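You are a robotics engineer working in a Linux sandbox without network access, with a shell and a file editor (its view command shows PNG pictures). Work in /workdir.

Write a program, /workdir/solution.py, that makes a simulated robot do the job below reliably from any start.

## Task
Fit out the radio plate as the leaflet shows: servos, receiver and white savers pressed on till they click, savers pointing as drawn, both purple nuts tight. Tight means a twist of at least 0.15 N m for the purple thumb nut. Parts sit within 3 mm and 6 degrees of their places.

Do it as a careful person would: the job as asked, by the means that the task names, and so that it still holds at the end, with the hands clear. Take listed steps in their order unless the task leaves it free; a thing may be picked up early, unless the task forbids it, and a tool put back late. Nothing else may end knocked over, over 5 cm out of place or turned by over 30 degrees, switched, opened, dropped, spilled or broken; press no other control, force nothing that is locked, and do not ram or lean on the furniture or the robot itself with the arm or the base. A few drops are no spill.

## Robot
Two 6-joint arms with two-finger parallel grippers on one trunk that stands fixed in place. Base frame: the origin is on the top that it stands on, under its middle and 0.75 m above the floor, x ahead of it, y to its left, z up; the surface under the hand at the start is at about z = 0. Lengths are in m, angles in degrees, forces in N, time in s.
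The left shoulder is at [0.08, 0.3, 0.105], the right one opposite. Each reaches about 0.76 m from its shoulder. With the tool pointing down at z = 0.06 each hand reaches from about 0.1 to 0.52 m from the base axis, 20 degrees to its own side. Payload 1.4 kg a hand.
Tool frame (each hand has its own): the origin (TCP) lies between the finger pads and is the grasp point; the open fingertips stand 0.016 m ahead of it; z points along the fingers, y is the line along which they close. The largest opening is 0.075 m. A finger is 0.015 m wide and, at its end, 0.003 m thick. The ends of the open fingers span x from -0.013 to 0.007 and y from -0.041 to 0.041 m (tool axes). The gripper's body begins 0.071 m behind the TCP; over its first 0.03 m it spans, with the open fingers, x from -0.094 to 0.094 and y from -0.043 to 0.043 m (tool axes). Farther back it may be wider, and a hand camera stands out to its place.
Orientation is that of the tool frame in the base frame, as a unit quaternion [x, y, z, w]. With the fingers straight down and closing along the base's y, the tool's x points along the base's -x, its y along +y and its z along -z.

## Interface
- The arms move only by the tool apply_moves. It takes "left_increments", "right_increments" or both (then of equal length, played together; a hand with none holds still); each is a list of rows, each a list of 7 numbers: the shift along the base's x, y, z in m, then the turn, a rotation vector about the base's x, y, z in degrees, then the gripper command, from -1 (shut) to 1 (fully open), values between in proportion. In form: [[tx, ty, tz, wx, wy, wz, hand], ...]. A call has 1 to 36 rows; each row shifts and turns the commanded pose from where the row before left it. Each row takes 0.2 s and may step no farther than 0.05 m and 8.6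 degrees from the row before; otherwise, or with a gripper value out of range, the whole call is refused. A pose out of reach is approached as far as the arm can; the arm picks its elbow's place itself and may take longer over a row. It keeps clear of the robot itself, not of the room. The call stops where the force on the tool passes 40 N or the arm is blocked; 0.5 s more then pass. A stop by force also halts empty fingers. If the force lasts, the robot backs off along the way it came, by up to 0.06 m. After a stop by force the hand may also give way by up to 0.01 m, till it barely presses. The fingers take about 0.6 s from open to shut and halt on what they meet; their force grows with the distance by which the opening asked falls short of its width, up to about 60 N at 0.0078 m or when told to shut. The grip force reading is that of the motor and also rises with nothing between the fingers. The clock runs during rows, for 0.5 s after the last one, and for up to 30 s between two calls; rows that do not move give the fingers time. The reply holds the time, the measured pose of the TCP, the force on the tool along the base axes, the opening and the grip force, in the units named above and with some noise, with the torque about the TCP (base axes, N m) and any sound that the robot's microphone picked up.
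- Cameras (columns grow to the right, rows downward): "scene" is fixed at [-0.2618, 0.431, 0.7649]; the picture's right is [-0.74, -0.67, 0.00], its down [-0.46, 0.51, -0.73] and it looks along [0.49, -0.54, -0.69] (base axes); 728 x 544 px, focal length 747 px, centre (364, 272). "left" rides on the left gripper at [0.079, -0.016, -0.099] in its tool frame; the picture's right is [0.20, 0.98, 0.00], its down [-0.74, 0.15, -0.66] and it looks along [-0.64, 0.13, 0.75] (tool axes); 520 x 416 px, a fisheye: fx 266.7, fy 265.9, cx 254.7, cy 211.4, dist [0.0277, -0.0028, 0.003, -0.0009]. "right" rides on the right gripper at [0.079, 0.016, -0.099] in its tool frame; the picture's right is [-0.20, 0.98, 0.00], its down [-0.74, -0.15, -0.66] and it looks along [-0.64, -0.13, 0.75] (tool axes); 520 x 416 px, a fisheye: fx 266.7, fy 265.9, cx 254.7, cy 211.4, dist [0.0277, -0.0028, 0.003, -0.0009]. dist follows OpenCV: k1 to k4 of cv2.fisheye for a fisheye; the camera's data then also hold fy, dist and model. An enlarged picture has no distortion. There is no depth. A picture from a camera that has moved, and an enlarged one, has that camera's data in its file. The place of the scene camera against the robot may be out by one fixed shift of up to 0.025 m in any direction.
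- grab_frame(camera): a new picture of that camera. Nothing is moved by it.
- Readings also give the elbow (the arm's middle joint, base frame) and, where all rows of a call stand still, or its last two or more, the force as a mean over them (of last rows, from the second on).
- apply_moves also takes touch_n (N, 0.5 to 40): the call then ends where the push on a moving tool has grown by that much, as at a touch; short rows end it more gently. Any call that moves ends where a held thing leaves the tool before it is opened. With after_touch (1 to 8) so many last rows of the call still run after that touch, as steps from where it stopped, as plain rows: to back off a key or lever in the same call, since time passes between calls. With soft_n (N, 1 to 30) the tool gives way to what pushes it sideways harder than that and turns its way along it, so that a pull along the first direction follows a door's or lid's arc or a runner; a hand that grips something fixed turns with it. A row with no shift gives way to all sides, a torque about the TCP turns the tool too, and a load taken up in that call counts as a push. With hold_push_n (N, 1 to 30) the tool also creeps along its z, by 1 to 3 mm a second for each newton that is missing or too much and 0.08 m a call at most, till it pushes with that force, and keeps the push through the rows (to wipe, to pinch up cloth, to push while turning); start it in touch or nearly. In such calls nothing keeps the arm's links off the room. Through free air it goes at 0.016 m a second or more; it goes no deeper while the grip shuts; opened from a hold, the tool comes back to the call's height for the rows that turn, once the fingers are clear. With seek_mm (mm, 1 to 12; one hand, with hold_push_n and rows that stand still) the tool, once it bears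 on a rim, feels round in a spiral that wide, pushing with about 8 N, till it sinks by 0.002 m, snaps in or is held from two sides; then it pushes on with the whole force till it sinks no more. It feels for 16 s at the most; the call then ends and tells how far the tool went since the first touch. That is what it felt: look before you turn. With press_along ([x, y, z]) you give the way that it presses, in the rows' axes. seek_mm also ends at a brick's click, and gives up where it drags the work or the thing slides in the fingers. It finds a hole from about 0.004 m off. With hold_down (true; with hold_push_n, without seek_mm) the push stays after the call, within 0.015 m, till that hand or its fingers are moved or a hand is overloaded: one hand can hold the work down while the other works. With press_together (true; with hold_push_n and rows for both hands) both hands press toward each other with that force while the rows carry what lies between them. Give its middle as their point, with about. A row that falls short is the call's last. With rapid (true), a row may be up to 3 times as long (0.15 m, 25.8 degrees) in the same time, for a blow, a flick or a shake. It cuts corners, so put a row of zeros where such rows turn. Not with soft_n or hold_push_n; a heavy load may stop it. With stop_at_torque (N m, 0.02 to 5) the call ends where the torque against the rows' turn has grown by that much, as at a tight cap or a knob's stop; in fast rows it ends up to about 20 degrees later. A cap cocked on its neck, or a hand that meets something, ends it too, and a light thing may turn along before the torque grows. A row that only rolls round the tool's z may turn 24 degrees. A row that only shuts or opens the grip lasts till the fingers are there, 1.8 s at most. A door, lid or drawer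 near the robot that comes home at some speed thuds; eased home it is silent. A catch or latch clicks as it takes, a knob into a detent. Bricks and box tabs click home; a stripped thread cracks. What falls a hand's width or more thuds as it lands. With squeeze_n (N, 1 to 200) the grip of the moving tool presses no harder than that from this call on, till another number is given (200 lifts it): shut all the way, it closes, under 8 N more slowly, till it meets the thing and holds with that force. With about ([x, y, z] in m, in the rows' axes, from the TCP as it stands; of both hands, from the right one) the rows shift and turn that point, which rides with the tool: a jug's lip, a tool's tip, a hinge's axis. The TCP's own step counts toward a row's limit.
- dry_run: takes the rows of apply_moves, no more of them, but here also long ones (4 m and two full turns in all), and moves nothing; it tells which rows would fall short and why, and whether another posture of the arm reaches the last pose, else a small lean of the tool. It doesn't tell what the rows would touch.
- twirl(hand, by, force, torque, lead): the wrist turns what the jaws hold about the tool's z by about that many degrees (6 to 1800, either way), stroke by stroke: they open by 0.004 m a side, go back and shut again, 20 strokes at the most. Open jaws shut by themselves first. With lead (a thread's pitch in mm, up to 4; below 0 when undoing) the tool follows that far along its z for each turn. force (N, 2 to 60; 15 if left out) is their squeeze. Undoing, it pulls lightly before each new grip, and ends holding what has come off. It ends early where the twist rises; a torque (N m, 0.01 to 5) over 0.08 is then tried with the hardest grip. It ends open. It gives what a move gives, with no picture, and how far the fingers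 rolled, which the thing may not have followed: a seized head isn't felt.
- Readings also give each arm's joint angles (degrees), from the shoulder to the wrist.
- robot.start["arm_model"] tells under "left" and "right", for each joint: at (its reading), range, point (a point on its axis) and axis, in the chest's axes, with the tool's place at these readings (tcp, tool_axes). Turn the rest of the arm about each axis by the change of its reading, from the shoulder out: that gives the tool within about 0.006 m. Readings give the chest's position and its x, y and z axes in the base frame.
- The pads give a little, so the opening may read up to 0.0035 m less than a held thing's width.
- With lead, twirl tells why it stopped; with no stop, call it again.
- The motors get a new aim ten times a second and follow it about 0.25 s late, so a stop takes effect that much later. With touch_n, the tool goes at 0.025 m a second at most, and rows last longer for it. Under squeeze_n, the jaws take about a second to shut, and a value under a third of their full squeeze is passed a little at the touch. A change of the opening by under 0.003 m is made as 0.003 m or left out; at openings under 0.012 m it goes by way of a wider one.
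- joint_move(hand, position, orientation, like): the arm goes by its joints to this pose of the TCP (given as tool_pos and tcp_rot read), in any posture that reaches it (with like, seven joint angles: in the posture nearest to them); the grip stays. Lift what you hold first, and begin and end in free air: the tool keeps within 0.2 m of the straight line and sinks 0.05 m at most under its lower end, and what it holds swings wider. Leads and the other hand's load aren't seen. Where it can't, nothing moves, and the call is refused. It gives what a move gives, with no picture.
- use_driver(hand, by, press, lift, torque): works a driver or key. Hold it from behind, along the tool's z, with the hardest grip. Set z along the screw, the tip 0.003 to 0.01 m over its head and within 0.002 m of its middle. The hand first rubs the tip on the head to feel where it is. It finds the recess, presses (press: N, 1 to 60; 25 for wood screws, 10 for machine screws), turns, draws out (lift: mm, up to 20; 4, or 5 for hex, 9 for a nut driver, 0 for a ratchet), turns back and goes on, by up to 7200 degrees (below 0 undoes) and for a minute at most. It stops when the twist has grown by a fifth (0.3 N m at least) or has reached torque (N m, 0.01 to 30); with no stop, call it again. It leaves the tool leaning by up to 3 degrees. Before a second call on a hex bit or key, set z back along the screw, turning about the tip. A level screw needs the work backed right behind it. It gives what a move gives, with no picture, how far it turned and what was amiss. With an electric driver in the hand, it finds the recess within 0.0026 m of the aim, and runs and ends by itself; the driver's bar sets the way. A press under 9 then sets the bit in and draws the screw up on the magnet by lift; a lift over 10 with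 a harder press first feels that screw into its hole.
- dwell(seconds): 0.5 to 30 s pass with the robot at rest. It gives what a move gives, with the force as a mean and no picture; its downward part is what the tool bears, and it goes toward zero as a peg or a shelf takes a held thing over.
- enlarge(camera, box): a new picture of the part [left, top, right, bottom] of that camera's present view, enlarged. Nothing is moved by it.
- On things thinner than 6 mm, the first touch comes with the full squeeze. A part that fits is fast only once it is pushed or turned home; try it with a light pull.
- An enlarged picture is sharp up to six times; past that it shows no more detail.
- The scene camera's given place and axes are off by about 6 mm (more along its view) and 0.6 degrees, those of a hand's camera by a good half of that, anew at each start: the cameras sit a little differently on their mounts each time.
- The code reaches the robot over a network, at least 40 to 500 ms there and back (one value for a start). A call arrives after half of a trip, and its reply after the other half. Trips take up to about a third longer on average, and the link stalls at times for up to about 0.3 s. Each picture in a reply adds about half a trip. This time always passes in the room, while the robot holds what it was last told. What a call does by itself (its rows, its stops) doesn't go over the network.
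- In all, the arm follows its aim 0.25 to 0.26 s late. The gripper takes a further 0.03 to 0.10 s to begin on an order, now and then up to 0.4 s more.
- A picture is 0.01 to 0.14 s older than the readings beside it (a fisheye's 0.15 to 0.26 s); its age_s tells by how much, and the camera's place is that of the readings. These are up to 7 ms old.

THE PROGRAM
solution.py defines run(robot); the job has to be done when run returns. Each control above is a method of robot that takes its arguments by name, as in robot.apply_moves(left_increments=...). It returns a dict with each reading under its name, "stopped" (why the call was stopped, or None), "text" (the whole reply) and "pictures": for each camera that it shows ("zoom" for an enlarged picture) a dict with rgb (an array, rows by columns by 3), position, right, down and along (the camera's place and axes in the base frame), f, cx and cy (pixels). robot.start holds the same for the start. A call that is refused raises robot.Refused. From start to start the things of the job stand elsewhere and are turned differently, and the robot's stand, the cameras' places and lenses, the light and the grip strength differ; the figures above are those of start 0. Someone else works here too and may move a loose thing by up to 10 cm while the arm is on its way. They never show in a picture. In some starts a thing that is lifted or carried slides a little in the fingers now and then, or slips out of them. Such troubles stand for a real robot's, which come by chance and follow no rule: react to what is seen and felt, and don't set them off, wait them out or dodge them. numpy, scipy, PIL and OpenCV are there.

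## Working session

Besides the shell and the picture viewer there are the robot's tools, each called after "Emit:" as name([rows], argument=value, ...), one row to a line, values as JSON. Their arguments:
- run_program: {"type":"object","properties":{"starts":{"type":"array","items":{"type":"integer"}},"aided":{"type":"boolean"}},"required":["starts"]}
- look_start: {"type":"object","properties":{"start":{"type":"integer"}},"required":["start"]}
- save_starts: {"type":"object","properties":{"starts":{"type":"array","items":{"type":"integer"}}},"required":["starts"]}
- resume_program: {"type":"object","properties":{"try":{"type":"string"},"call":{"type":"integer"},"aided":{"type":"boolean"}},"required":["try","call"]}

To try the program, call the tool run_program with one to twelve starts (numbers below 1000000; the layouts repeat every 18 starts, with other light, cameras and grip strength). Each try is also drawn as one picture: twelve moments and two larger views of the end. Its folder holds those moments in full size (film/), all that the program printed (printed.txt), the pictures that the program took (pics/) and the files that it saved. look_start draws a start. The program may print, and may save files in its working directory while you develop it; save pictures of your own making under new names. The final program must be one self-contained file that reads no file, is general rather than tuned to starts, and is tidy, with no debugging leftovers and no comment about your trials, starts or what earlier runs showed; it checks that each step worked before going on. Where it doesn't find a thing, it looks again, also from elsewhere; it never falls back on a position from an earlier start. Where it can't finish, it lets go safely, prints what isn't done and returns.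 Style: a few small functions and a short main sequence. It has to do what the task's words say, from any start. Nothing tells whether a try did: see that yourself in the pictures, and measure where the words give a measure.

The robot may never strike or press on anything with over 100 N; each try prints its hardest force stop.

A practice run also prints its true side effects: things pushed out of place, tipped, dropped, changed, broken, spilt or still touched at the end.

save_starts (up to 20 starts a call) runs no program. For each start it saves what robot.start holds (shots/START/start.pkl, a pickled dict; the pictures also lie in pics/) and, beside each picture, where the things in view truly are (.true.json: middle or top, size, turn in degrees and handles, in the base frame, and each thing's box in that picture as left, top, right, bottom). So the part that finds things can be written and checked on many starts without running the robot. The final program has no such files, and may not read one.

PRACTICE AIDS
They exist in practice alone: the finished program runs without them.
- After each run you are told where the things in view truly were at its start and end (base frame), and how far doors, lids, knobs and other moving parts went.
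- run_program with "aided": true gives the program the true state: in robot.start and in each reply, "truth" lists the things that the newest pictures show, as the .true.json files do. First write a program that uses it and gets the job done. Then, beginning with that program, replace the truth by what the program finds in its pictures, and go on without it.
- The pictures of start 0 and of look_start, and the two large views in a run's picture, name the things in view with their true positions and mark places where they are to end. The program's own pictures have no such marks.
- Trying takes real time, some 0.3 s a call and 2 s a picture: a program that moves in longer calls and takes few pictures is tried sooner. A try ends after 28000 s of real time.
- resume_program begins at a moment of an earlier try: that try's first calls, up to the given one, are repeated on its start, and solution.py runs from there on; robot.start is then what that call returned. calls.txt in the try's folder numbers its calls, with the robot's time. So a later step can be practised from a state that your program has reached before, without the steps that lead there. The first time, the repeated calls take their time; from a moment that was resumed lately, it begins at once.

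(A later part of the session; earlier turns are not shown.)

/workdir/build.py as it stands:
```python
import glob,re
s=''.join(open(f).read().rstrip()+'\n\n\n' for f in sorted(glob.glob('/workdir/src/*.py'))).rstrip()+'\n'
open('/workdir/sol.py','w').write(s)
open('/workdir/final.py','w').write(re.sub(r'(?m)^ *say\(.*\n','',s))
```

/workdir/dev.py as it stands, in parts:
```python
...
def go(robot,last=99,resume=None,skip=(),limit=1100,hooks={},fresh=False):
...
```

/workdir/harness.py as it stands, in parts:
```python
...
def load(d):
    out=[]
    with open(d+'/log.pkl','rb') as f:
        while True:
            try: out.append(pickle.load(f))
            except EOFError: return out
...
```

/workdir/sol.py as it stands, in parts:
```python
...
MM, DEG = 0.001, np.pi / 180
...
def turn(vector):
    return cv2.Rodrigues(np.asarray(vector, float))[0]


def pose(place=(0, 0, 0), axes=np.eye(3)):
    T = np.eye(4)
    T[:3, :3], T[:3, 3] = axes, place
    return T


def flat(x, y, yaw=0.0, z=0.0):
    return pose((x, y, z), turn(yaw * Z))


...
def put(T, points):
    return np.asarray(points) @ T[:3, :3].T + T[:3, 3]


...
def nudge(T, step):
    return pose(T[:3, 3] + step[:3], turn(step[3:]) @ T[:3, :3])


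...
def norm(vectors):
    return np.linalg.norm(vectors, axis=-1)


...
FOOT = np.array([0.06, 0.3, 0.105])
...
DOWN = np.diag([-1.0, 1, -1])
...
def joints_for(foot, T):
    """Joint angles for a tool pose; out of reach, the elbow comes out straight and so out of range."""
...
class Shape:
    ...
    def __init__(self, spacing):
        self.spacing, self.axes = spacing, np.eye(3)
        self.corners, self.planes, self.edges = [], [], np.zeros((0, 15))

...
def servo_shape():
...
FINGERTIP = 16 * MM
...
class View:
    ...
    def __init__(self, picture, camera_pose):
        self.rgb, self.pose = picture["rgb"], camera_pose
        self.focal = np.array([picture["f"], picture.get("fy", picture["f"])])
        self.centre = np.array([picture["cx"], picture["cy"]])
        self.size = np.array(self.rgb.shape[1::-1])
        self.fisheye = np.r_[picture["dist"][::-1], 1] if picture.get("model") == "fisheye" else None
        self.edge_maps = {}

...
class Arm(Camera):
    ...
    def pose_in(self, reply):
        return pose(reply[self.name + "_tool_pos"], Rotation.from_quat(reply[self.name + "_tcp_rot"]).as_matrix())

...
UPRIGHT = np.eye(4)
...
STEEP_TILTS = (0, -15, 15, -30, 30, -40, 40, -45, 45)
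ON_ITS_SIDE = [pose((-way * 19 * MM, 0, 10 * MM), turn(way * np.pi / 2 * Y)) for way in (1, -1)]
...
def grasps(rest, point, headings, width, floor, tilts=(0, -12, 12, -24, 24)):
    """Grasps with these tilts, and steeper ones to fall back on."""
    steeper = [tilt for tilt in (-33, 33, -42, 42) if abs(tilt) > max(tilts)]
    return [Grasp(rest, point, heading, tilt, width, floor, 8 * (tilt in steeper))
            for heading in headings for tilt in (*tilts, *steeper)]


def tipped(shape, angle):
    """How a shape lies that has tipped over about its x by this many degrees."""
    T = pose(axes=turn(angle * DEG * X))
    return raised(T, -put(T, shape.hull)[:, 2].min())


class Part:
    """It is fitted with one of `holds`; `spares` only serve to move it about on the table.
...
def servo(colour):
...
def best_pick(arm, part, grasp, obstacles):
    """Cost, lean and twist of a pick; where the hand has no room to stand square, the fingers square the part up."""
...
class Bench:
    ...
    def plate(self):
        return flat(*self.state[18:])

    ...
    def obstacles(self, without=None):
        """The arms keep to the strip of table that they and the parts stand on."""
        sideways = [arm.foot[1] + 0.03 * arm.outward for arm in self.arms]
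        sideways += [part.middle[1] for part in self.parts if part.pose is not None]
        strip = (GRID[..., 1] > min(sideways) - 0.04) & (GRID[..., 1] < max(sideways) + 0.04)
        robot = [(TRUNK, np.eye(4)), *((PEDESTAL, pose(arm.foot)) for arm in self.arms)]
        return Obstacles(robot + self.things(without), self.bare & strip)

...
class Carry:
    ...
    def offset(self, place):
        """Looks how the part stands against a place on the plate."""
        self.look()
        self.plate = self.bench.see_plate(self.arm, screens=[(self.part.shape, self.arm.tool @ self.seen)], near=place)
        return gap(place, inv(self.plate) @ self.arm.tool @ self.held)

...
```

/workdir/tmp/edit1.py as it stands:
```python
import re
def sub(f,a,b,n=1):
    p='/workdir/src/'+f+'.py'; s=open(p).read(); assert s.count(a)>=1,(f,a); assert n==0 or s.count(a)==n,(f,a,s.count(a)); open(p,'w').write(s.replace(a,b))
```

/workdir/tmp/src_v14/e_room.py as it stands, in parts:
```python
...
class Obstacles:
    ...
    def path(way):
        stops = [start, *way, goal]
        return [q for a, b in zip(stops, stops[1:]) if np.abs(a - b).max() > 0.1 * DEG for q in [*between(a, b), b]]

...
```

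```bash
cd /workdir && cat > tmp/lead.py <<'E'
from sol import *; from harness import load; import sys,pickle
np.set_printoptions(precision=2,suppress=True,linewidth=220,floatmode='fixed')
run=sys.argv[1]; b=pickle.load(open('runs/%s/ck_1.pkl'%run,'rb')); side=sys.argv[4] if len(sys.argv)>4 else 'right'
arm=[a for a in b.arms if a.name==side][0]; aim=None
for n,name,k,r in load('runs/'+run):
    if name=='joint_move' and k['hand']==side: aim=pose(k['position'],Rotation.from_quat(k['orientation']).as_matrix()); last=n
    if name=='apply_moves' and aim is not None and side+'_increments' in k:
        for row in k[side+'_increments']: aim=nudge(aim,np.r_[row[:3],np.radians(row[3:6])])
    if int(sys.argv[2])<=n<=int(sys.argv[3]) and side+'_tool_pos' in r:
        q=joints_for(arm.given_foot,arm.pose_in(r)); c=joints_for(arm.given_foot,aim)
        print(n,name[:5],len(k.get(side+'_increments',[])),'since',last,'cmd',c/DEG,'q',q/DEG,'lead',(c-q)/DEG)
E
./py tmp/lead.py 069_start428 346 400
```

```text
346 apply 35 since 90 cmd [ 18.31   5.32 102.05  74.67  90.51 -97.18] q [ 18.07   4.68 100.96  74.16  90.43 -95.76] lead [ 0.24  0.64  1.09  0.51  0.09 -1.42]
349 apply 4 since 90 cmd [ 18.49   5.74  99.10  75.51  91.47 -97.92] q [ 18.43   5.05 100.24  74.69  90.57 -96.63] lead [ 0.06  0.69 -1.14  0.82  0.89 -1.29]
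350 apply 11 since 90 cmd [ 18.49   6.13 103.29  71.51  91.47 -96.05] q [ 18.17   5.17 102.07  72.39  90.28 -96.58] lead [ 0.32  0.96  1.22 -0.88  1.18  0.54]
351 apply 11 since 90 cmd [ 18.53   5.91 103.43  71.59  91.70 -96.00] q [ 18.39   4.90 102.21  72.41  90.79 -96.11] lead [ 0.14  1.01  1.22 -0.83  0.91  0.11]
352 apply 11 since 90 cmd [ 18.43   5.86 103.49  71.65  91.63 -96.24] q [ 17.97   5.14 102.11  72.64  90.50 -96.62] lead [ 0.46  0.72  1.38 -0.99  1.13  0.38]
353 apply 11 since 90 cmd [ 18.58   5.66 103.60  71.58  91.73 -96.17] q [ 18.56   4.80 102.18  72.54  90.79 -96.19] lead [ 0.02  0.86  1.43 -0.96  0.94  0.02]
354 apply 11 since 90 cmd [ 18.38   5.66 103.65  71.57  91.66 -96.36] q [ 18.23   4.86 102.51  72.47  90.75 -96.52] lead [ 0.15  0.81  1.15 -0.90  0.91  0.16]
357 apply 11 since 90 cmd [ 18.44   5.53 103.67  71.28  91.73 -96.17] q [ 18.13   4.79 101.93  72.59  90.48 -96.69] lead [ 0.31  0.74  1.75 -1.32  1.25  0.52]
358 apply 11 since 90 cmd [ 18.53   5.48 103.80  71.04  91.92 -95.96] q [ 18.30   4.69 102.39  71.96  91.00 -96.20] lead [ 0.23  0.79  1.40 -0.92  0.92  0.25]
359 apply 11 since 90 cmd [ 18.52   5.49 103.80  71.18  91.79 -96.03] q [ 18.23   4.65 102.13  72.30  90.58 -96.27] lead [ 0.29  0.84  1.67 -1.12  1.21  0.24]
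360 apply 11 since 90 cmd [ 18.56   5.52 103.80  71.12  91.91 -96.07] q [ 18.39   4.78 102.13  72.30  90.98 -96.37] lead [ 0.17  0.74  1.66 -1.18  0.93  0.30]
361 apply 11 since 90 cmd [ 18.49   5.48 103.80  71.06  91.80 -96.04] q [ 18.18   5.02 101.68  72.56  90.73 -96.16] lead [ 0.31  0.46  2.11 -1.50  1.07  0.12]
362 apply 11 since 90 cmd [ 18.56   5.29 103.80  70.84  91.83 -96.14] q [ 18.15   4.58 101.71  72.31  90.63 -96.51] lead [ 0.41  0.71  2.09 -1.47  1.20  0.37]
365 apply 11 since 90 cmd [ 18.62   5.45 103.68  70.92  91.87 -96.10] q [ 18.30   4.87 101.62  72.47  90.92 -96.46] lead [ 0.32  0.58  2.06 -1.54  0.95  0.36]
366 apply 11 since 90 cmd [ 18.61   5.41 103.68  70.92  91.76 -96.05] q [ 18.04   4.84 101.79  72.20  90.52 -96.62] lead [ 0.56  0.57  1.89 -1.28  1.24  0.56]
367 apply 11 since 90 cmd [ 18.74   5.38 103.68  71.00  91.89 -95.92] q [ 18.59   4.87 101.84  72.11  91.11 -95.92] lead [ 0.16  0.52  1.84 -1.11  0.78 -0.00]
368 apply 11 since 90 cmd [ 18.55   5.34 103.68  71.13  91.66 -96.20] q [ 18.47   4.91 101.86  72.35  90.91 -96.29] lead [ 0.09  0.42  1.82 -1.22  0.75  0.09]
369 apply 11 since 90 cmd [ 18.44   5.27 103.68  71.11  91.56 -96.26] q [ 18.24   4.79 101.81  72.39  90.51 -96.26] lead [ 0.19  0.48  1.87 -1.28  1.04 -0.01]
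370 apply 11 since 90 cmd [ 18.45   5.27 103.68  71.07  91.69 -96.35] q [ 18.06   5.18 101.48  72.58  90.57 -96.53] lead [ 0.39  0.09  2.20 -1.51  1.12  0.19]
373 apply 11 since 90 cmd [ 18.65   4.88 103.94  70.65  91.90 -96.14] q [ 18.23   4.58 101.70  72.17  90.81 -96.43] lead [ 0.42  0.30  2.23 -1.52  1.09  0.29]
374 apply 11 since 90 cmd [ 18.72   4.91 103.94  70.65  91.93 -96.04] q [ 18.55   4.53 101.67  72.20  91.07 -96.22] lead [ 0.17  0.38  2.27 -1.55  0.86  0.18]
375 apply 11 since 90 cmd [ 18.60   4.97 103.94  70.65  91.80 -96.07] q [ 18.19   4.51 102.06  72.03  90.64 -96.21] lead [ 0.41  0.46  1.88 -1.38  1.16  0.14]
376 apply 11 since 90 cmd [ 18.69   5.04 103.94  70.66  91.92 -96.10] q [ 18.48   4.84 101.64  72.33  91.11 -96.12] lead [ 0.21  0.20  2.30 -1.67  0.82  0.02]
377 apply 11 since 90 cmd [ 18.61   4.91 103.94  70.65  91.77 -96.19] q [ 18.13   4.09 102.11  71.83  90.61 -96.47] lead [ 0.48  0.83  1.83 -1.18  1.16  0.28]
378 apply 11 since 90 cmd [ 18.74   5.24 103.94  70.78  91.91 -96.07] q [ 18.31   4.67 101.65  72.36  90.55 -96.44] lead [ 0.42  0.58  2.29 -1.58  1.37  0.37]
381 apply 12 since 90 cmd [ 18.74   5.42 106.61  67.95  91.91 -96.07] q [ 18.71   4.74 103.07  70.95  91.36 -96.05] lead [ 0.03  0.68  3.53 -3.00  0.55 -0.02]
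384 apply 8 since 90 cmd [  17.84    1.36  106.54   69.27   92.06 -109.09] q [  18.38    2.90  104.48   70.44   91.56 -107.39] lead [-0.54 -1.54  2.06 -1.18  0.50 -1.70]
385 apply 5 since 90 cmd [  17.84    1.32  102.36   72.30   92.06 -109.09] q [  18.39    2.98  101.76   72.44   91.56 -107.49] lead [-0.55 -1.66  0.61 -0.14  0.49 -1.60]
386 apply 12 since 90 cmd [ 18.38   5.20 103.74  70.92  91.83 -96.21] q [ 18.48   4.78 101.26  72.60  90.96 -96.18] lead [-0.11  0.42  2.48 -1.68  0.87 -0.03]
387 apply 11 since 90 cmd [ 18.07   5.09 103.74  70.92  91.60 -96.41] q [ 17.78   4.73 101.35  72.59  90.54 -96.72] lead [ 0.29  0.36  2.39 -1.67  1.07  0.31]
388 apply 11 since 90 cmd [ 18.18   5.02 103.74  70.92  91.63 -96.29] q [ 18.07   4.47 101.57  72.33  90.74 -96.44] lead [ 0.11  0.55  2.18 -1.41  0.89  0.15]
389 apply 11 since 90 cmd [ 18.12   5.10 103.74  70.92  91.54 -96.33] q [ 17.87   4.76 101.26  72.56  90.47 -96.38] lead [ 0.25  0.34  2.48 -1.64  1.07  0.05]
390 apply 11 since 90 cmd [ 18.18   5.01 103.74  70.92  91.60 -96.41] q [ 17.99   4.53 101.52  72.30  90.58 -96.36] lead [ 0.19  0.48  2.22 -1.38  1.03 -0.05]
391 apply 11 since 90 cmd [ 18.17   5.06 103.74  70.94  91.61 -96.50] q [ 17.94   4.67 101.56  72.52  90.45 -96.46] lead [ 0.23  0.39  2.18 -1.58  1.15 -0.04]
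394 apply 11 since 90 cmd [ 18.46   5.00 103.67  70.97  91.99 -96.29] q [ 18.26   4.84 101.42  72.37  90.96 -96.40] lead [ 0.20  0.16  2.25 -1.41  1.03  0.11]
395 apply 11 since 90 cmd [ 18.45   4.85 103.67  70.97  91.94 -96.22] q [ 18.59   4.71 101.12  72.67  91.15 -95.77] lead [-0.14  0.13  2.55 -1.70  0.79 -0.45]
396 apply 11 since 90 cmd [ 18.25   4.77 103.67  70.97  91.78 -96.47] q [ 18.04   4.55 100.81  72.92  90.67 -96.05] lead [ 0.20  0.21  2.86 -1.95  1.11 -0.42]
397 apply 11 since 90 cmd [ 18.37   4.78 103.67  70.97  91.91 -96.47] q [ 17.94   4.39 101.05  72.76  90.75 -96.41] lead [ 0.43  0.39  2.62 -1.80  1.16 -0.06]
398 apply 11 since 90 cmd [ 18.55   4.90 103.67  70.97  91.99 -96.39] q [ 18.40   4.72 101.06  72.55  91.15 -96.37] lead [ 0.16  0.18  2.61 -1.59  0.83 -0.02]
399 apply 11 since 90 cmd [ 18.46   4.82 103.67  70.97  91.83 -96.33] q [ 18.16   4.56 101.03  72.69  90.67 -96.35] lead [ 0.31  0.26  2.64 -1.72  1.16  0.02]
400 joint 0 since 400 cmd [ 18.16   4.56 101.03  72.69  90.67 -96.35] q [ 18.09   4.59 100.93  72.83  90.58 -96.41] lead [ 0.06 -0.04  0.10 -0.14  0.09  0.06]
```

```bash
cd /workdir && cat > tmp/drift.py <<'E'
from sol import *; from harness import load; import sys,pickle,glob
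np.set_printoptions(precision=2,suppress=True,linewidth=220,floatmode='fixed')
H={'exact':(9,9),'4,9':(4,9),'4,2':(4,2),'4,1':(4,1),'5,2':(5,2),'3,9':(3,9),'9,1':(9,1),'9,2':(9,2),'4,3':(4,3),'4,4':(4,4)}
res={h:[] for h in H}; side='right'
for d in sorted(glob.glob('runs/069_*')):
    L=load(d); foot=FOOT*[1,-1,1]
    for h,(a,b) in H.items():
        aim=None
        for n,name,k,r in L:
            if name=='joint_move' and k['hand']==side: aim=pose(k['position'],Rotation.from_quat(k['orientation']).as_matrix())
            if name=='apply_moves' and aim is not None and side+'_increments' in k:
                rows=k[side+'_increments']
                for row in rows: aim=nudge(aim,np.r_[np.round(row[:3],a),np.radians(np.round(row[3:6],b))])
                if len(rows)==11 and norm(rows[-1][:6])<1e-9 and norm(rows[1][:6])<1e-9 and not r['stopped'] and abs(r[side+'_contact_force'][2])<4:
                    q=joints_for(foot,pose(r[side+'_tool_pos'],Rotation.from_quat(r[side+'_tcp_rot']).as_matrix())); res[h].append((joints_for(foot,aim)-q)/DEG)
for h in H: R=np.array(res[h]); print(h,len(R),np.median(R,0),R.std(0))
E
./py tmp/drift.py
```

```text
exact 1243 [ 0.45  0.94  0.69 -0.63  0.85  0.71] [0.32 0.31 0.41 0.35 0.22 0.40]
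4,9 1243 [ 0.45  0.96  0.70 -0.64  0.86  0.71] [0.14 0.28 0.21 0.22 0.21 0.21]
4,2 1243 [ 0.46  0.96  0.71 -0.65  0.86  0.72] [0.13 0.28 0.21 0.21 0.20 0.17]
4,1 1243 [ 0.45  0.92  0.79 -0.71  0.85  0.42] [0.73 1.05 1.05 1.17 0.98 2.49]
5,2 1243 [ 0.45  0.93  0.69 -0.62  0.86  0.72] [0.30 0.31 0.40 0.35 0.20 0.34]
3,9 1243 [ 0.19  1.80 -0.25 -0.60  0.86  0.46] [2.09 3.14 3.61 2.44 0.24 2.08]
9,1 1243 [ 0.46  0.92  0.78 -0.70  0.85  0.40] [0.61 1.08 1.20 1.24 0.98 2.36]
9,2 1243 [ 0.45  0.94  0.69 -0.62  0.86  0.71] [0.30 0.31 0.41 0.35 0.20 0.34]
4,3 1243 [ 0.45  0.96  0.70 -0.64  0.86  0.71] [0.14 0.28 0.21 0.22 0.21 0.21]
4,4 1243 [ 0.45  0.96  0.70 -0.65  0.86  0.71] [0.14 0.28 0.21 0.22 0.21 0.21]
```

```bash
cd /workdir && cat > tmp/drift2.py <<'E'
from sol import *; from harness import load; import sys,pickle,glob
np.set_printoptions(precision=2,suppress=True,linewidth=220,floatmode='fixed')
for side in ('right','left'):
  A=[];F=[[[],[]] for _ in range(6)]
  for d in sorted(glob.glob('runs/069_*')+glob.glob('runs/060_*')):
    L=load(d); foot=FOOT*[1,-1 if side=='right' else 1,1]; aim=None; res=[]; q0=None
    for n,name,k,r in L:
        if name=='joint_move' and k['hand']==side: aim=pose(k['position'],Rotation.from_quat(k['orientation']).as_matrix())
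        if name=='apply_moves' and aim is not None and side+'_increments' in k:
            rows=k[side+'_increments']; cs=[]
            for row in rows: aim=nudge(aim,np.r_[np.round(row[:3],4),np.radians(np.round(row[3:6],2))]); cs.append(joints_for(foot,aim))
            q=joints_for(foot,pose(r[side+'_tool_pos'],Rotation.from_quat(r[side+'_tcp_rot']).as_matrix())); lead=(cs[-1]-q)/DEG
            if r['stopped'] or 'out of reach' in r['text']: aim=None; continue
            if abs(r[side+'_contact_force'][2])<4.5 and norm(rows[-1][:6])<1e-9:
                if len(rows)==11 and norm(rows[1][:6])<1e-9:
                    if lead[2]>0>lead[3]: res.append(lead)
                elif len(rows)>5:
                    v=(cs[-1]-cs[-6])/DEG
                    for j in range(6):
                        if abs(v[j])>2: F[j][int(v[j]>0)].append(lead[j])
    if len(res)>10: print(d[5:],len(res),np.median(res,0),np.std(res,0)); A.append(np.median(res,0))
  print(side,'land',np.mean(A,0),np.std(A,0)); print('follow',np.array([[np.median(x) for x in f] for f in F]).T, np.array([[np.std(x) for x in f] for f in F]).T)
E
./py tmp/drift2.py
```

```text
060_start401 18 [ 0.47  1.11  0.76 -0.87  0.67  0.76] [0.08 0.35 0.20 0.24 0.23 0.10]
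060_start404 20 [ 0.58  1.14  0.67 -0.52  0.90  0.83] [0.07 0.21 0.20 0.22 0.16 0.10]
060_start407 20 [ 0.37  1.25  0.75 -0.72  0.91  0.65] [0.07 0.18 0.26 0.24 0.35 0.08]
060_start411 22 [ 0.53  1.18  0.64 -0.52  0.89  0.61] [0.08 0.40 0.24 0.19 0.28 0.16]
069_start424 73 [ 0.47  0.81  0.78 -0.74  0.77  0.68] [0.11 0.27 0.15 0.14 0.14 0.18]
069_start425 85 [ 0.39  0.90  0.72 -0.59  0.79  0.66] [0.11 0.24 0.18 0.21 0.22 0.16]
069_start426 100 [ 0.48  0.85  0.72 -0.83  0.61  0.71] [0.15 0.33 0.20 0.16 0.14 0.17]
069_start427 167 [ 0.43  0.91  0.67 -0.75  1.00  0.82] [0.14 0.25 0.20 0.23 0.14 0.17]
069_start428 156 [ 0.42  0.93  0.73 -0.58  0.93  0.77] [0.14 0.22 0.21 0.19 0.15 0.17]
069_start429 103 [ 0.51  1.05  0.63 -0.49  0.82  0.70] [0.10 0.22 0.17 0.15 0.17 0.15]
069_start430 111 [ 0.43  0.98  0.74 -0.58  0.90  0.63] [0.11 0.23 0.19 0.18 0.13 0.13]
069_start431 98 [ 0.45  0.84  0.78 -0.57  0.88  0.79] [0.14 0.34 0.19 0.16 0.20 0.16]
069_start433 120 [ 0.44  1.16  0.68 -0.80  0.84  0.64] [0.11 0.24 0.19 0.17 0.16 0.17]
069_start440 121 [ 0.51  1.14  0.68 -0.61  0.86  0.74] [0.12 0.23 0.25 0.21 0.20 0.15]
069_start441 100 [ 0.50  0.87  0.69 -0.64  0.95  0.74] [0.11 0.35 0.18 0.16 0.22 0.17]
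right land [ 0.46  1.01  0.71 -0.65  0.85  0.71] [0.05 0.14 0.05 0.12 0.10 0.07]
follow [[-0.38 -1.00 -1.14 -0.76 -0.98 -0.77]
 [ 0.31  0.94  0.76  0.70  1.00  1.01]] [[0.41 0.60 0.36 0.32 0.41 0.24]
 [0.23 0.27 0.32 0.24 0.38 0.39]]
069_start425 15 [ 0.37  1.26  0.64 -0.59  0.73  0.59] [0.11 0.22 0.20 0.16 0.18 0.19]
left land [ 0.37  1.26  0.64 -0.59  0.73  0.59] [0.00 0.00 0.00 0.00 0.00 0.00]
follow [[-0.31  0.38 -0.83 -0.81 -0.97 -0.54]
 [ 0.66  0.82  0.80  0.67   nan  0.69]] [[0.00 0.41 0.61 0.25 0.27 0.17]
 [0.65 0.38 0.20 0.37  nan 0.25]]
numpy/_core/fromnumeric.py:3860: RuntimeWarning: Mean of empty slice.
  return _methods._mean(a, axis=axis, dtype=dtype,
numpy/_core/_methods.py:144: RuntimeWarning: invalid value encountered in scalar divide
  ret = ret.dtype.type(ret / rcount)
numpy/_core/_methods.py:222: RuntimeWarning: Degrees of freedom <= 0 for slice
  ret = _var(a, axis=axis, dtype=dtype, out=out, ddof=ddof,
numpy/_core/_methods.py:180: RuntimeWarning: invalid value encountered in divide
  arrmean = um.true_divide(arrmean, div, out=arrmean,
numpy/_core/_methods.py:214: RuntimeWarning: invalid value encountered in scalar divide
  ret = ret.dtype.type(ret / rcount)
```

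```bash
cd /workdir/tmp && cat > e102.py <<'E'
from edit1 import sub
sub('d_arm','''[[-0.42, -1.4, -1.25, -0.6, -0.65, -0.58], [0.42, 0.95, 0.55, 0.95, 0.75, 0.6]]''','''[[-0.42, -1.4, -1.25, -0.65, -0.8, -0.7], [0.45, 1.0, 0.7, 0.9, 0.85, 0.7]]''')
sub('d_arm','''        """Plays joint commands; tells whether all of them ran."""''','''        """Plays joint commands, rounded as the robot rounds them; tells whether all of them ran."""''')
sub('d_arm','''            rows += [np.r_[step[:3], step[3:] / DEG] / count] * count
            self.aim = nudge(self.aim, step)
''','''            shift, degrees = (step[:3] / count).round(4), (step[3:] / DEG / count).round(2)
            rows += [np.r_[shift, degrees]] * count
            self.aim = nudge(self.aim, count * np.r_[shift, degrees * DEG])
''')
sub('i_carry','''norm(self.offset(place)[:3]) < 5 * MM:''','''norm(np.maximum(self.offset(place)[:3], [-1, -1, 0])) < 5 * MM:''')
sub('f_parts','''    def __init__(self, rest, point, heading, tilt, width, floor, drawback=0):
        axes = turn(heading * DEG * Z) @ turn(tilt * DEG * Y) @ DOWN''','''    def __init__(self, rest, point, heading, tilt, width, floor, roll=0, drawback=0):
        axes = turn(roll * DEG * X) @ turn(heading * DEG * Z) @ turn(tilt * DEG * Y) @ DOWN''')
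sub('f_parts','''tilts=(0, -12, 12, -24, 24)):''','''tilts=(0, -12, 12, -24, 24), roll=0):''')
sub('f_parts','''width, floor, 8 * (tilt in steeper))''','''width, floor, roll, 8 * (tilt in steeper))''')
sub('f_parts','''    shape, holds, spares = servo_shape(), grasps(UPRIGHT, (0, 2, 0), (90, 270), 20, 29.5), []
''','''    shape, holds = servo_shape(), grasps(UPRIGHT, (0, 2, 0), (90, 270), 20, 29.5)
    spares = grasps(UPRIGHT, (0, 0, 0), (0, 180), 54, 19, (0, -24, 24))
''')
sub('f_parts','''    on_end_or_head = [tipped(shape, angle) for angle in (75, -75, -168)]
    for rest in on_end_or_head:
        spares += grasps(rest, (0, 0, 20), (90, 270), 20, 13, STEEP_TILTS)
    return Part(colour + " servo", shape, holds, spares, 1, 25.5, ON_ITS_SIDE + on_end_or_head, clicks=True)''','''    rests = list(ON_ITS_SIDE)
    for angle, roll, point, width in ((75, -15, (0, 3, 19), 38), (-75, 15, (0, -3, 22), 43.5),
                                      (-168, 12, (0, 0, 14), 40)):
        rests.append(tipped(shape, angle))
        spares += grasps(rests[-1], (0, 0, 20), (90, 270), 20, 13, STEEP_TILTS)
        spares += grasps(rests[-1], point, (0, 180), width, 27, roll=roll)
    return Part(colour + " servo", shape, holds, spares, 1, 25.5, rests, clicks=True)''')
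sub('f_parts','''grasps(on_end, (0, 0, 14.5), (90, 270), 29, 22, STEEP_TILTS)''','''grasps(on_end, (0, 0, 14.5), (0, 90, 180, 270), 29, 22, STEEP_TILTS)''')
E
python3 e102.py && cd .. && python3 build.py && cat > tmp/t437b.py <<'E'
from sol import *; import sol,pickle,time
np.set_printoptions(precision=2,suppress=True,linewidth=220)
b=pickle.load(open('runs/069_start437/ck_2.pkl','rb')) if False else pickle.load(open('runs/069_start437/ck_1.pkl','rb'))
p=servo('blue'); b.parts[0]=p
for g in p.grasps:
    if g.tilt==0 and g.rest in [] : pass
for k in (3,4,5):
    for g in p.grasps:
        if g.rest is p.rests[k] and g.tilt==0: print(k,g.width,'y',g.pose[:3,1],'z',g.pose[:3,2],'tip',put(g.pose,FINGERTIP*Z)/MM)
# against each side of the plate, in each rest
import itertools
rng=np.random.default_rng(0); bad=0;n=0
for k,rest in enumerate(p.rests):
  for at,out in (((-.1,0),-X),((.1,0),X),((0,.048),Y),((0,-.048),-Y)):
    row=[]
    for yaw in (0,90):
        T=flat(0,0,yaw*DEG)@pose(-put(rest,p.shape.middle)*[1,1,0])@rest; d=-(put(T,p.shape.hull)@out).min()+.002
        p.pose=b.plate@pose(np.r_[at,0]+d*out)@T; ob=b.obstacles(p)
        row.append(min(best_pick(a,p,g,ob)[0]+g.drawback for a in b.arms for g in p.grasps))
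    print(k,at,np.array(row),end=' | ')
  print()
E
./py tmp/t437b.py
```

```text
3 0.02 y [-1.  0. -0.] z [ 0.   -0.97 -0.26] tip [ -0.   -11.39  17.98]
3 0.02 y [ 1. -0.  0.] z [ 0.   -0.97 -0.26] tip [  0.   -10.88  16.05]
3 0.038 y [ 0. -0. -1.] z [ 0. -1. -0.] tip [-1.    2.84 18.96]
3 0.038 y [-0.  0.  1.] z [ 0. -1. -0.] tip [ 1.    2.84 18.96]
4 0.02 y [-1.  0.  0.] z [ 0.    0.97 -0.26] tip [-0.   10.88 16.05]
4 0.02 y [ 1. -0. -0.] z [ 0.    0.97 -0.26] tip [ 0.   11.39 17.98]
4 0.043500000000000004 y [ 0. -0.  1.] z [ 0.  1. -0.] tip [-1.   -2.09 21.76]
4 0.043500000000000004 y [-0.  0. -1.] z [ 0.  1. -0.] tip [ 1.   -2.09 21.76]
5 0.02 y [-1. -0.  0.] z [0.   0.21 0.98] tip [-0.    2.8  28.38]
5 0.02 y [ 1.  0. -0.] z [0.   0.21 0.98] tip [ 0.    0.85 28.8 ]
5 0.04 y [ 0. -1. -0.] z [ 0. -0.  1.] tip [-1.    0.14 14.64]
5 0.04 y [-0.  1.  0.] z [ 0. -0.  1.] tip [ 1.    0.14 14.64]
0 (-0.1, 0) [2.2 0. ] | 0 (0.1, 0) [20.42  1.58] | 0 (0, 0.048) [0.   2.95] | 0 (0, -0.048) [0.   2.95] | 
1 (-0.1, 0) [1.19 0.44] | 1 (0.1, 0) [43.69 18.9 ] | 1 (0, 0.048) [1.15 0.57] | 1 (0, -0.048) [0.51 0.43] | 
2 (-0.1, 0) [0.85 0.44] | 2 (0.1, 0) [20.01 17.16] | 2 (0, 0.048) [0.76 0.77] | 2 (0, -0.048) [0.51 0.55] | 
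3 (-0.1, 0) [1.73 0.17] | 3 (0.1, 0) [ 2.74 21.72] | 3 (0, 0.048) [0.26 1.57] | 3 (0, -0.048) [0.   1.72] | 
4 (-0.1, 0) [1.74 0.31] | 4 (0.1, 0) [ 3.72 18.87] | 4 (0, 0.048) [ 0.26 12.17] | 4 (0, -0.048) [0.   2.65] | 
5 (-0.1, 0) [1.6  0.17] | 5 (0.1, 0) [ 3.1 20.5] | 5 (0, 0.048) [0.26 3.96] | 5 (0, -0.048) [0.   1.66] | 
```

```bash
cd /workdir && cat > solution.py <<'E'
import sys; sys.path.insert(0,'/workdir')
import dev
def run(robot): dev.go(robot,last=2,limit=400,fresh=True)
E
```

```text
(no output)
```

Emit:
resume_program(try="069_start437", call=110, aided=true)

```text
start 437: the program ran to its end; ended at 537 s after 136 calls; force stops 0; side effects: none; picture: runs/070_start437/film.png
truly, at the start (base frame, m): radio plate middle [0.36, -0.178, 0.045], turned -7.0 degrees; orange battery pack middle [0.259, 0.005, 0.015], turned 75.0 degrees; yellow battery bar middle [0.269, -0.325, 0.004], turned -80.0 degrees; blue servo middle [0.155, -0.254, 0.01], turned 55.0 degrees; white servo saver middle [0.508, 0.143, 0.006], turned -149.0 degrees; red servo middle [0.164, 0.027, 0.01], turned -117.0 degrees; white servo saver middle [0.269, 0.067, 0.006], turned -15.0 degrees; green receiver middle [0.412, 0.06, 0.009], turned 144.0 degrees; purple thumb nut middle [0.357, -0.321, 0.008], turned 139.0 degrees; purple thumb nut middle [0.381, -0.079, 0.008], turned -14.0 degrees; intake trumpet middle [0.355, 0.271, 0.021], turned -90.0 degrees; intake trumpet middle [0.359, 0.323, 0.021], turned -90.0 degrees; brass thumb nut middle [0.42, 0.295, 0.008], turned -90.0 degrees; intake trumpet middle [0.359, 0.219, 0.021], turned -90.0 degrees; brass thumb nut middle [0.42, 0.36, 0.008], turned -90.0 degrees; intake trumpet middle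 [0.355, 0.375, 0.021], turned -90.0 degrees
truly, at the end (base frame, m): radio plate middle [0.36, -0.177, 0.045], turned -8.0 degrees; orange battery pack middle [0.259, 0.005, 0.015], turned 75.0 degrees; yellow battery bar middle [0.269, -0.325, 0.004], turned -80.0 degrees; blue servo middle [0.286, -0.168, 0.038], turned -8.0 degrees; white servo saver middle [0.508, 0.143, 0.006], turned -149.0 degrees; red servo middle [0.164, 0.027, 0.01], turned -117.0 degrees; purple thumb nut middle [0.357, -0.321, 0.008], turned 139.0 degrees; purple thumb nut middle [0.381, -0.079, 0.008], turned -14.0 degrees; radio plate leaflet middle [0.589, -0.105, 0.133], turned -90.0 degrees; intake trumpet middle [0.359, 0.219, 0.021], turned -90.0 degrees; intake trumpet middle [0.355, 0.271, 0.021], turned -90.0 degrees
```

```bash
cd /workdir && grep -E "PLAN|SETBACK|set down|too deep" runs/070_start437/log.txt; cp -r src tmp/src_v15 && cp final.py tmp/final_v15.py && cp final.py solution.py && awk 'length>120' solution.py | wc -l; grep -n -E "say\(|open\(|import " solution.py; python3 -m pyflakes solution.py 2>&1 | head; ls runs | grep -E "start20[0-9][0-9]"
```

```text
[75] PLAN blue servo right -12 [0. 0.] [ 194.5 -139.4   19.4]
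[84] too deep -1.4
[88] set down [-0.3  0.   2.5  0.1 -0.5 -0.1] [0.2, -0.2, 7.3]
[92] PLAN blue servo right -40 [0. 0.] [220. -60.   0.]
[100] too deep 2.5
[104] set down [ 1.5 -0.6  3.2 -0.5 -1.   0.4] [-0.7, 0.5, 3.2]
[108] PLAN blue servo right 0 [0. 0.] None
[115] too deep 1.5
0
6:from contextlib import suppress
7:from copy import copy
8:from functools import cached_property, lru_cache
9:from itertools import product
11:import cv2
12:import numpy as np
13:from scipy.linalg import block_diag
14:from scipy.ndimage import distance_transform_edt, median_filter
15:from scipy.spatial import ConvexHull
16:from scipy.spatial.distance import cdist
17:from scipy.spatial.transform import Rotation
python3.13: No module named pyflakes
```

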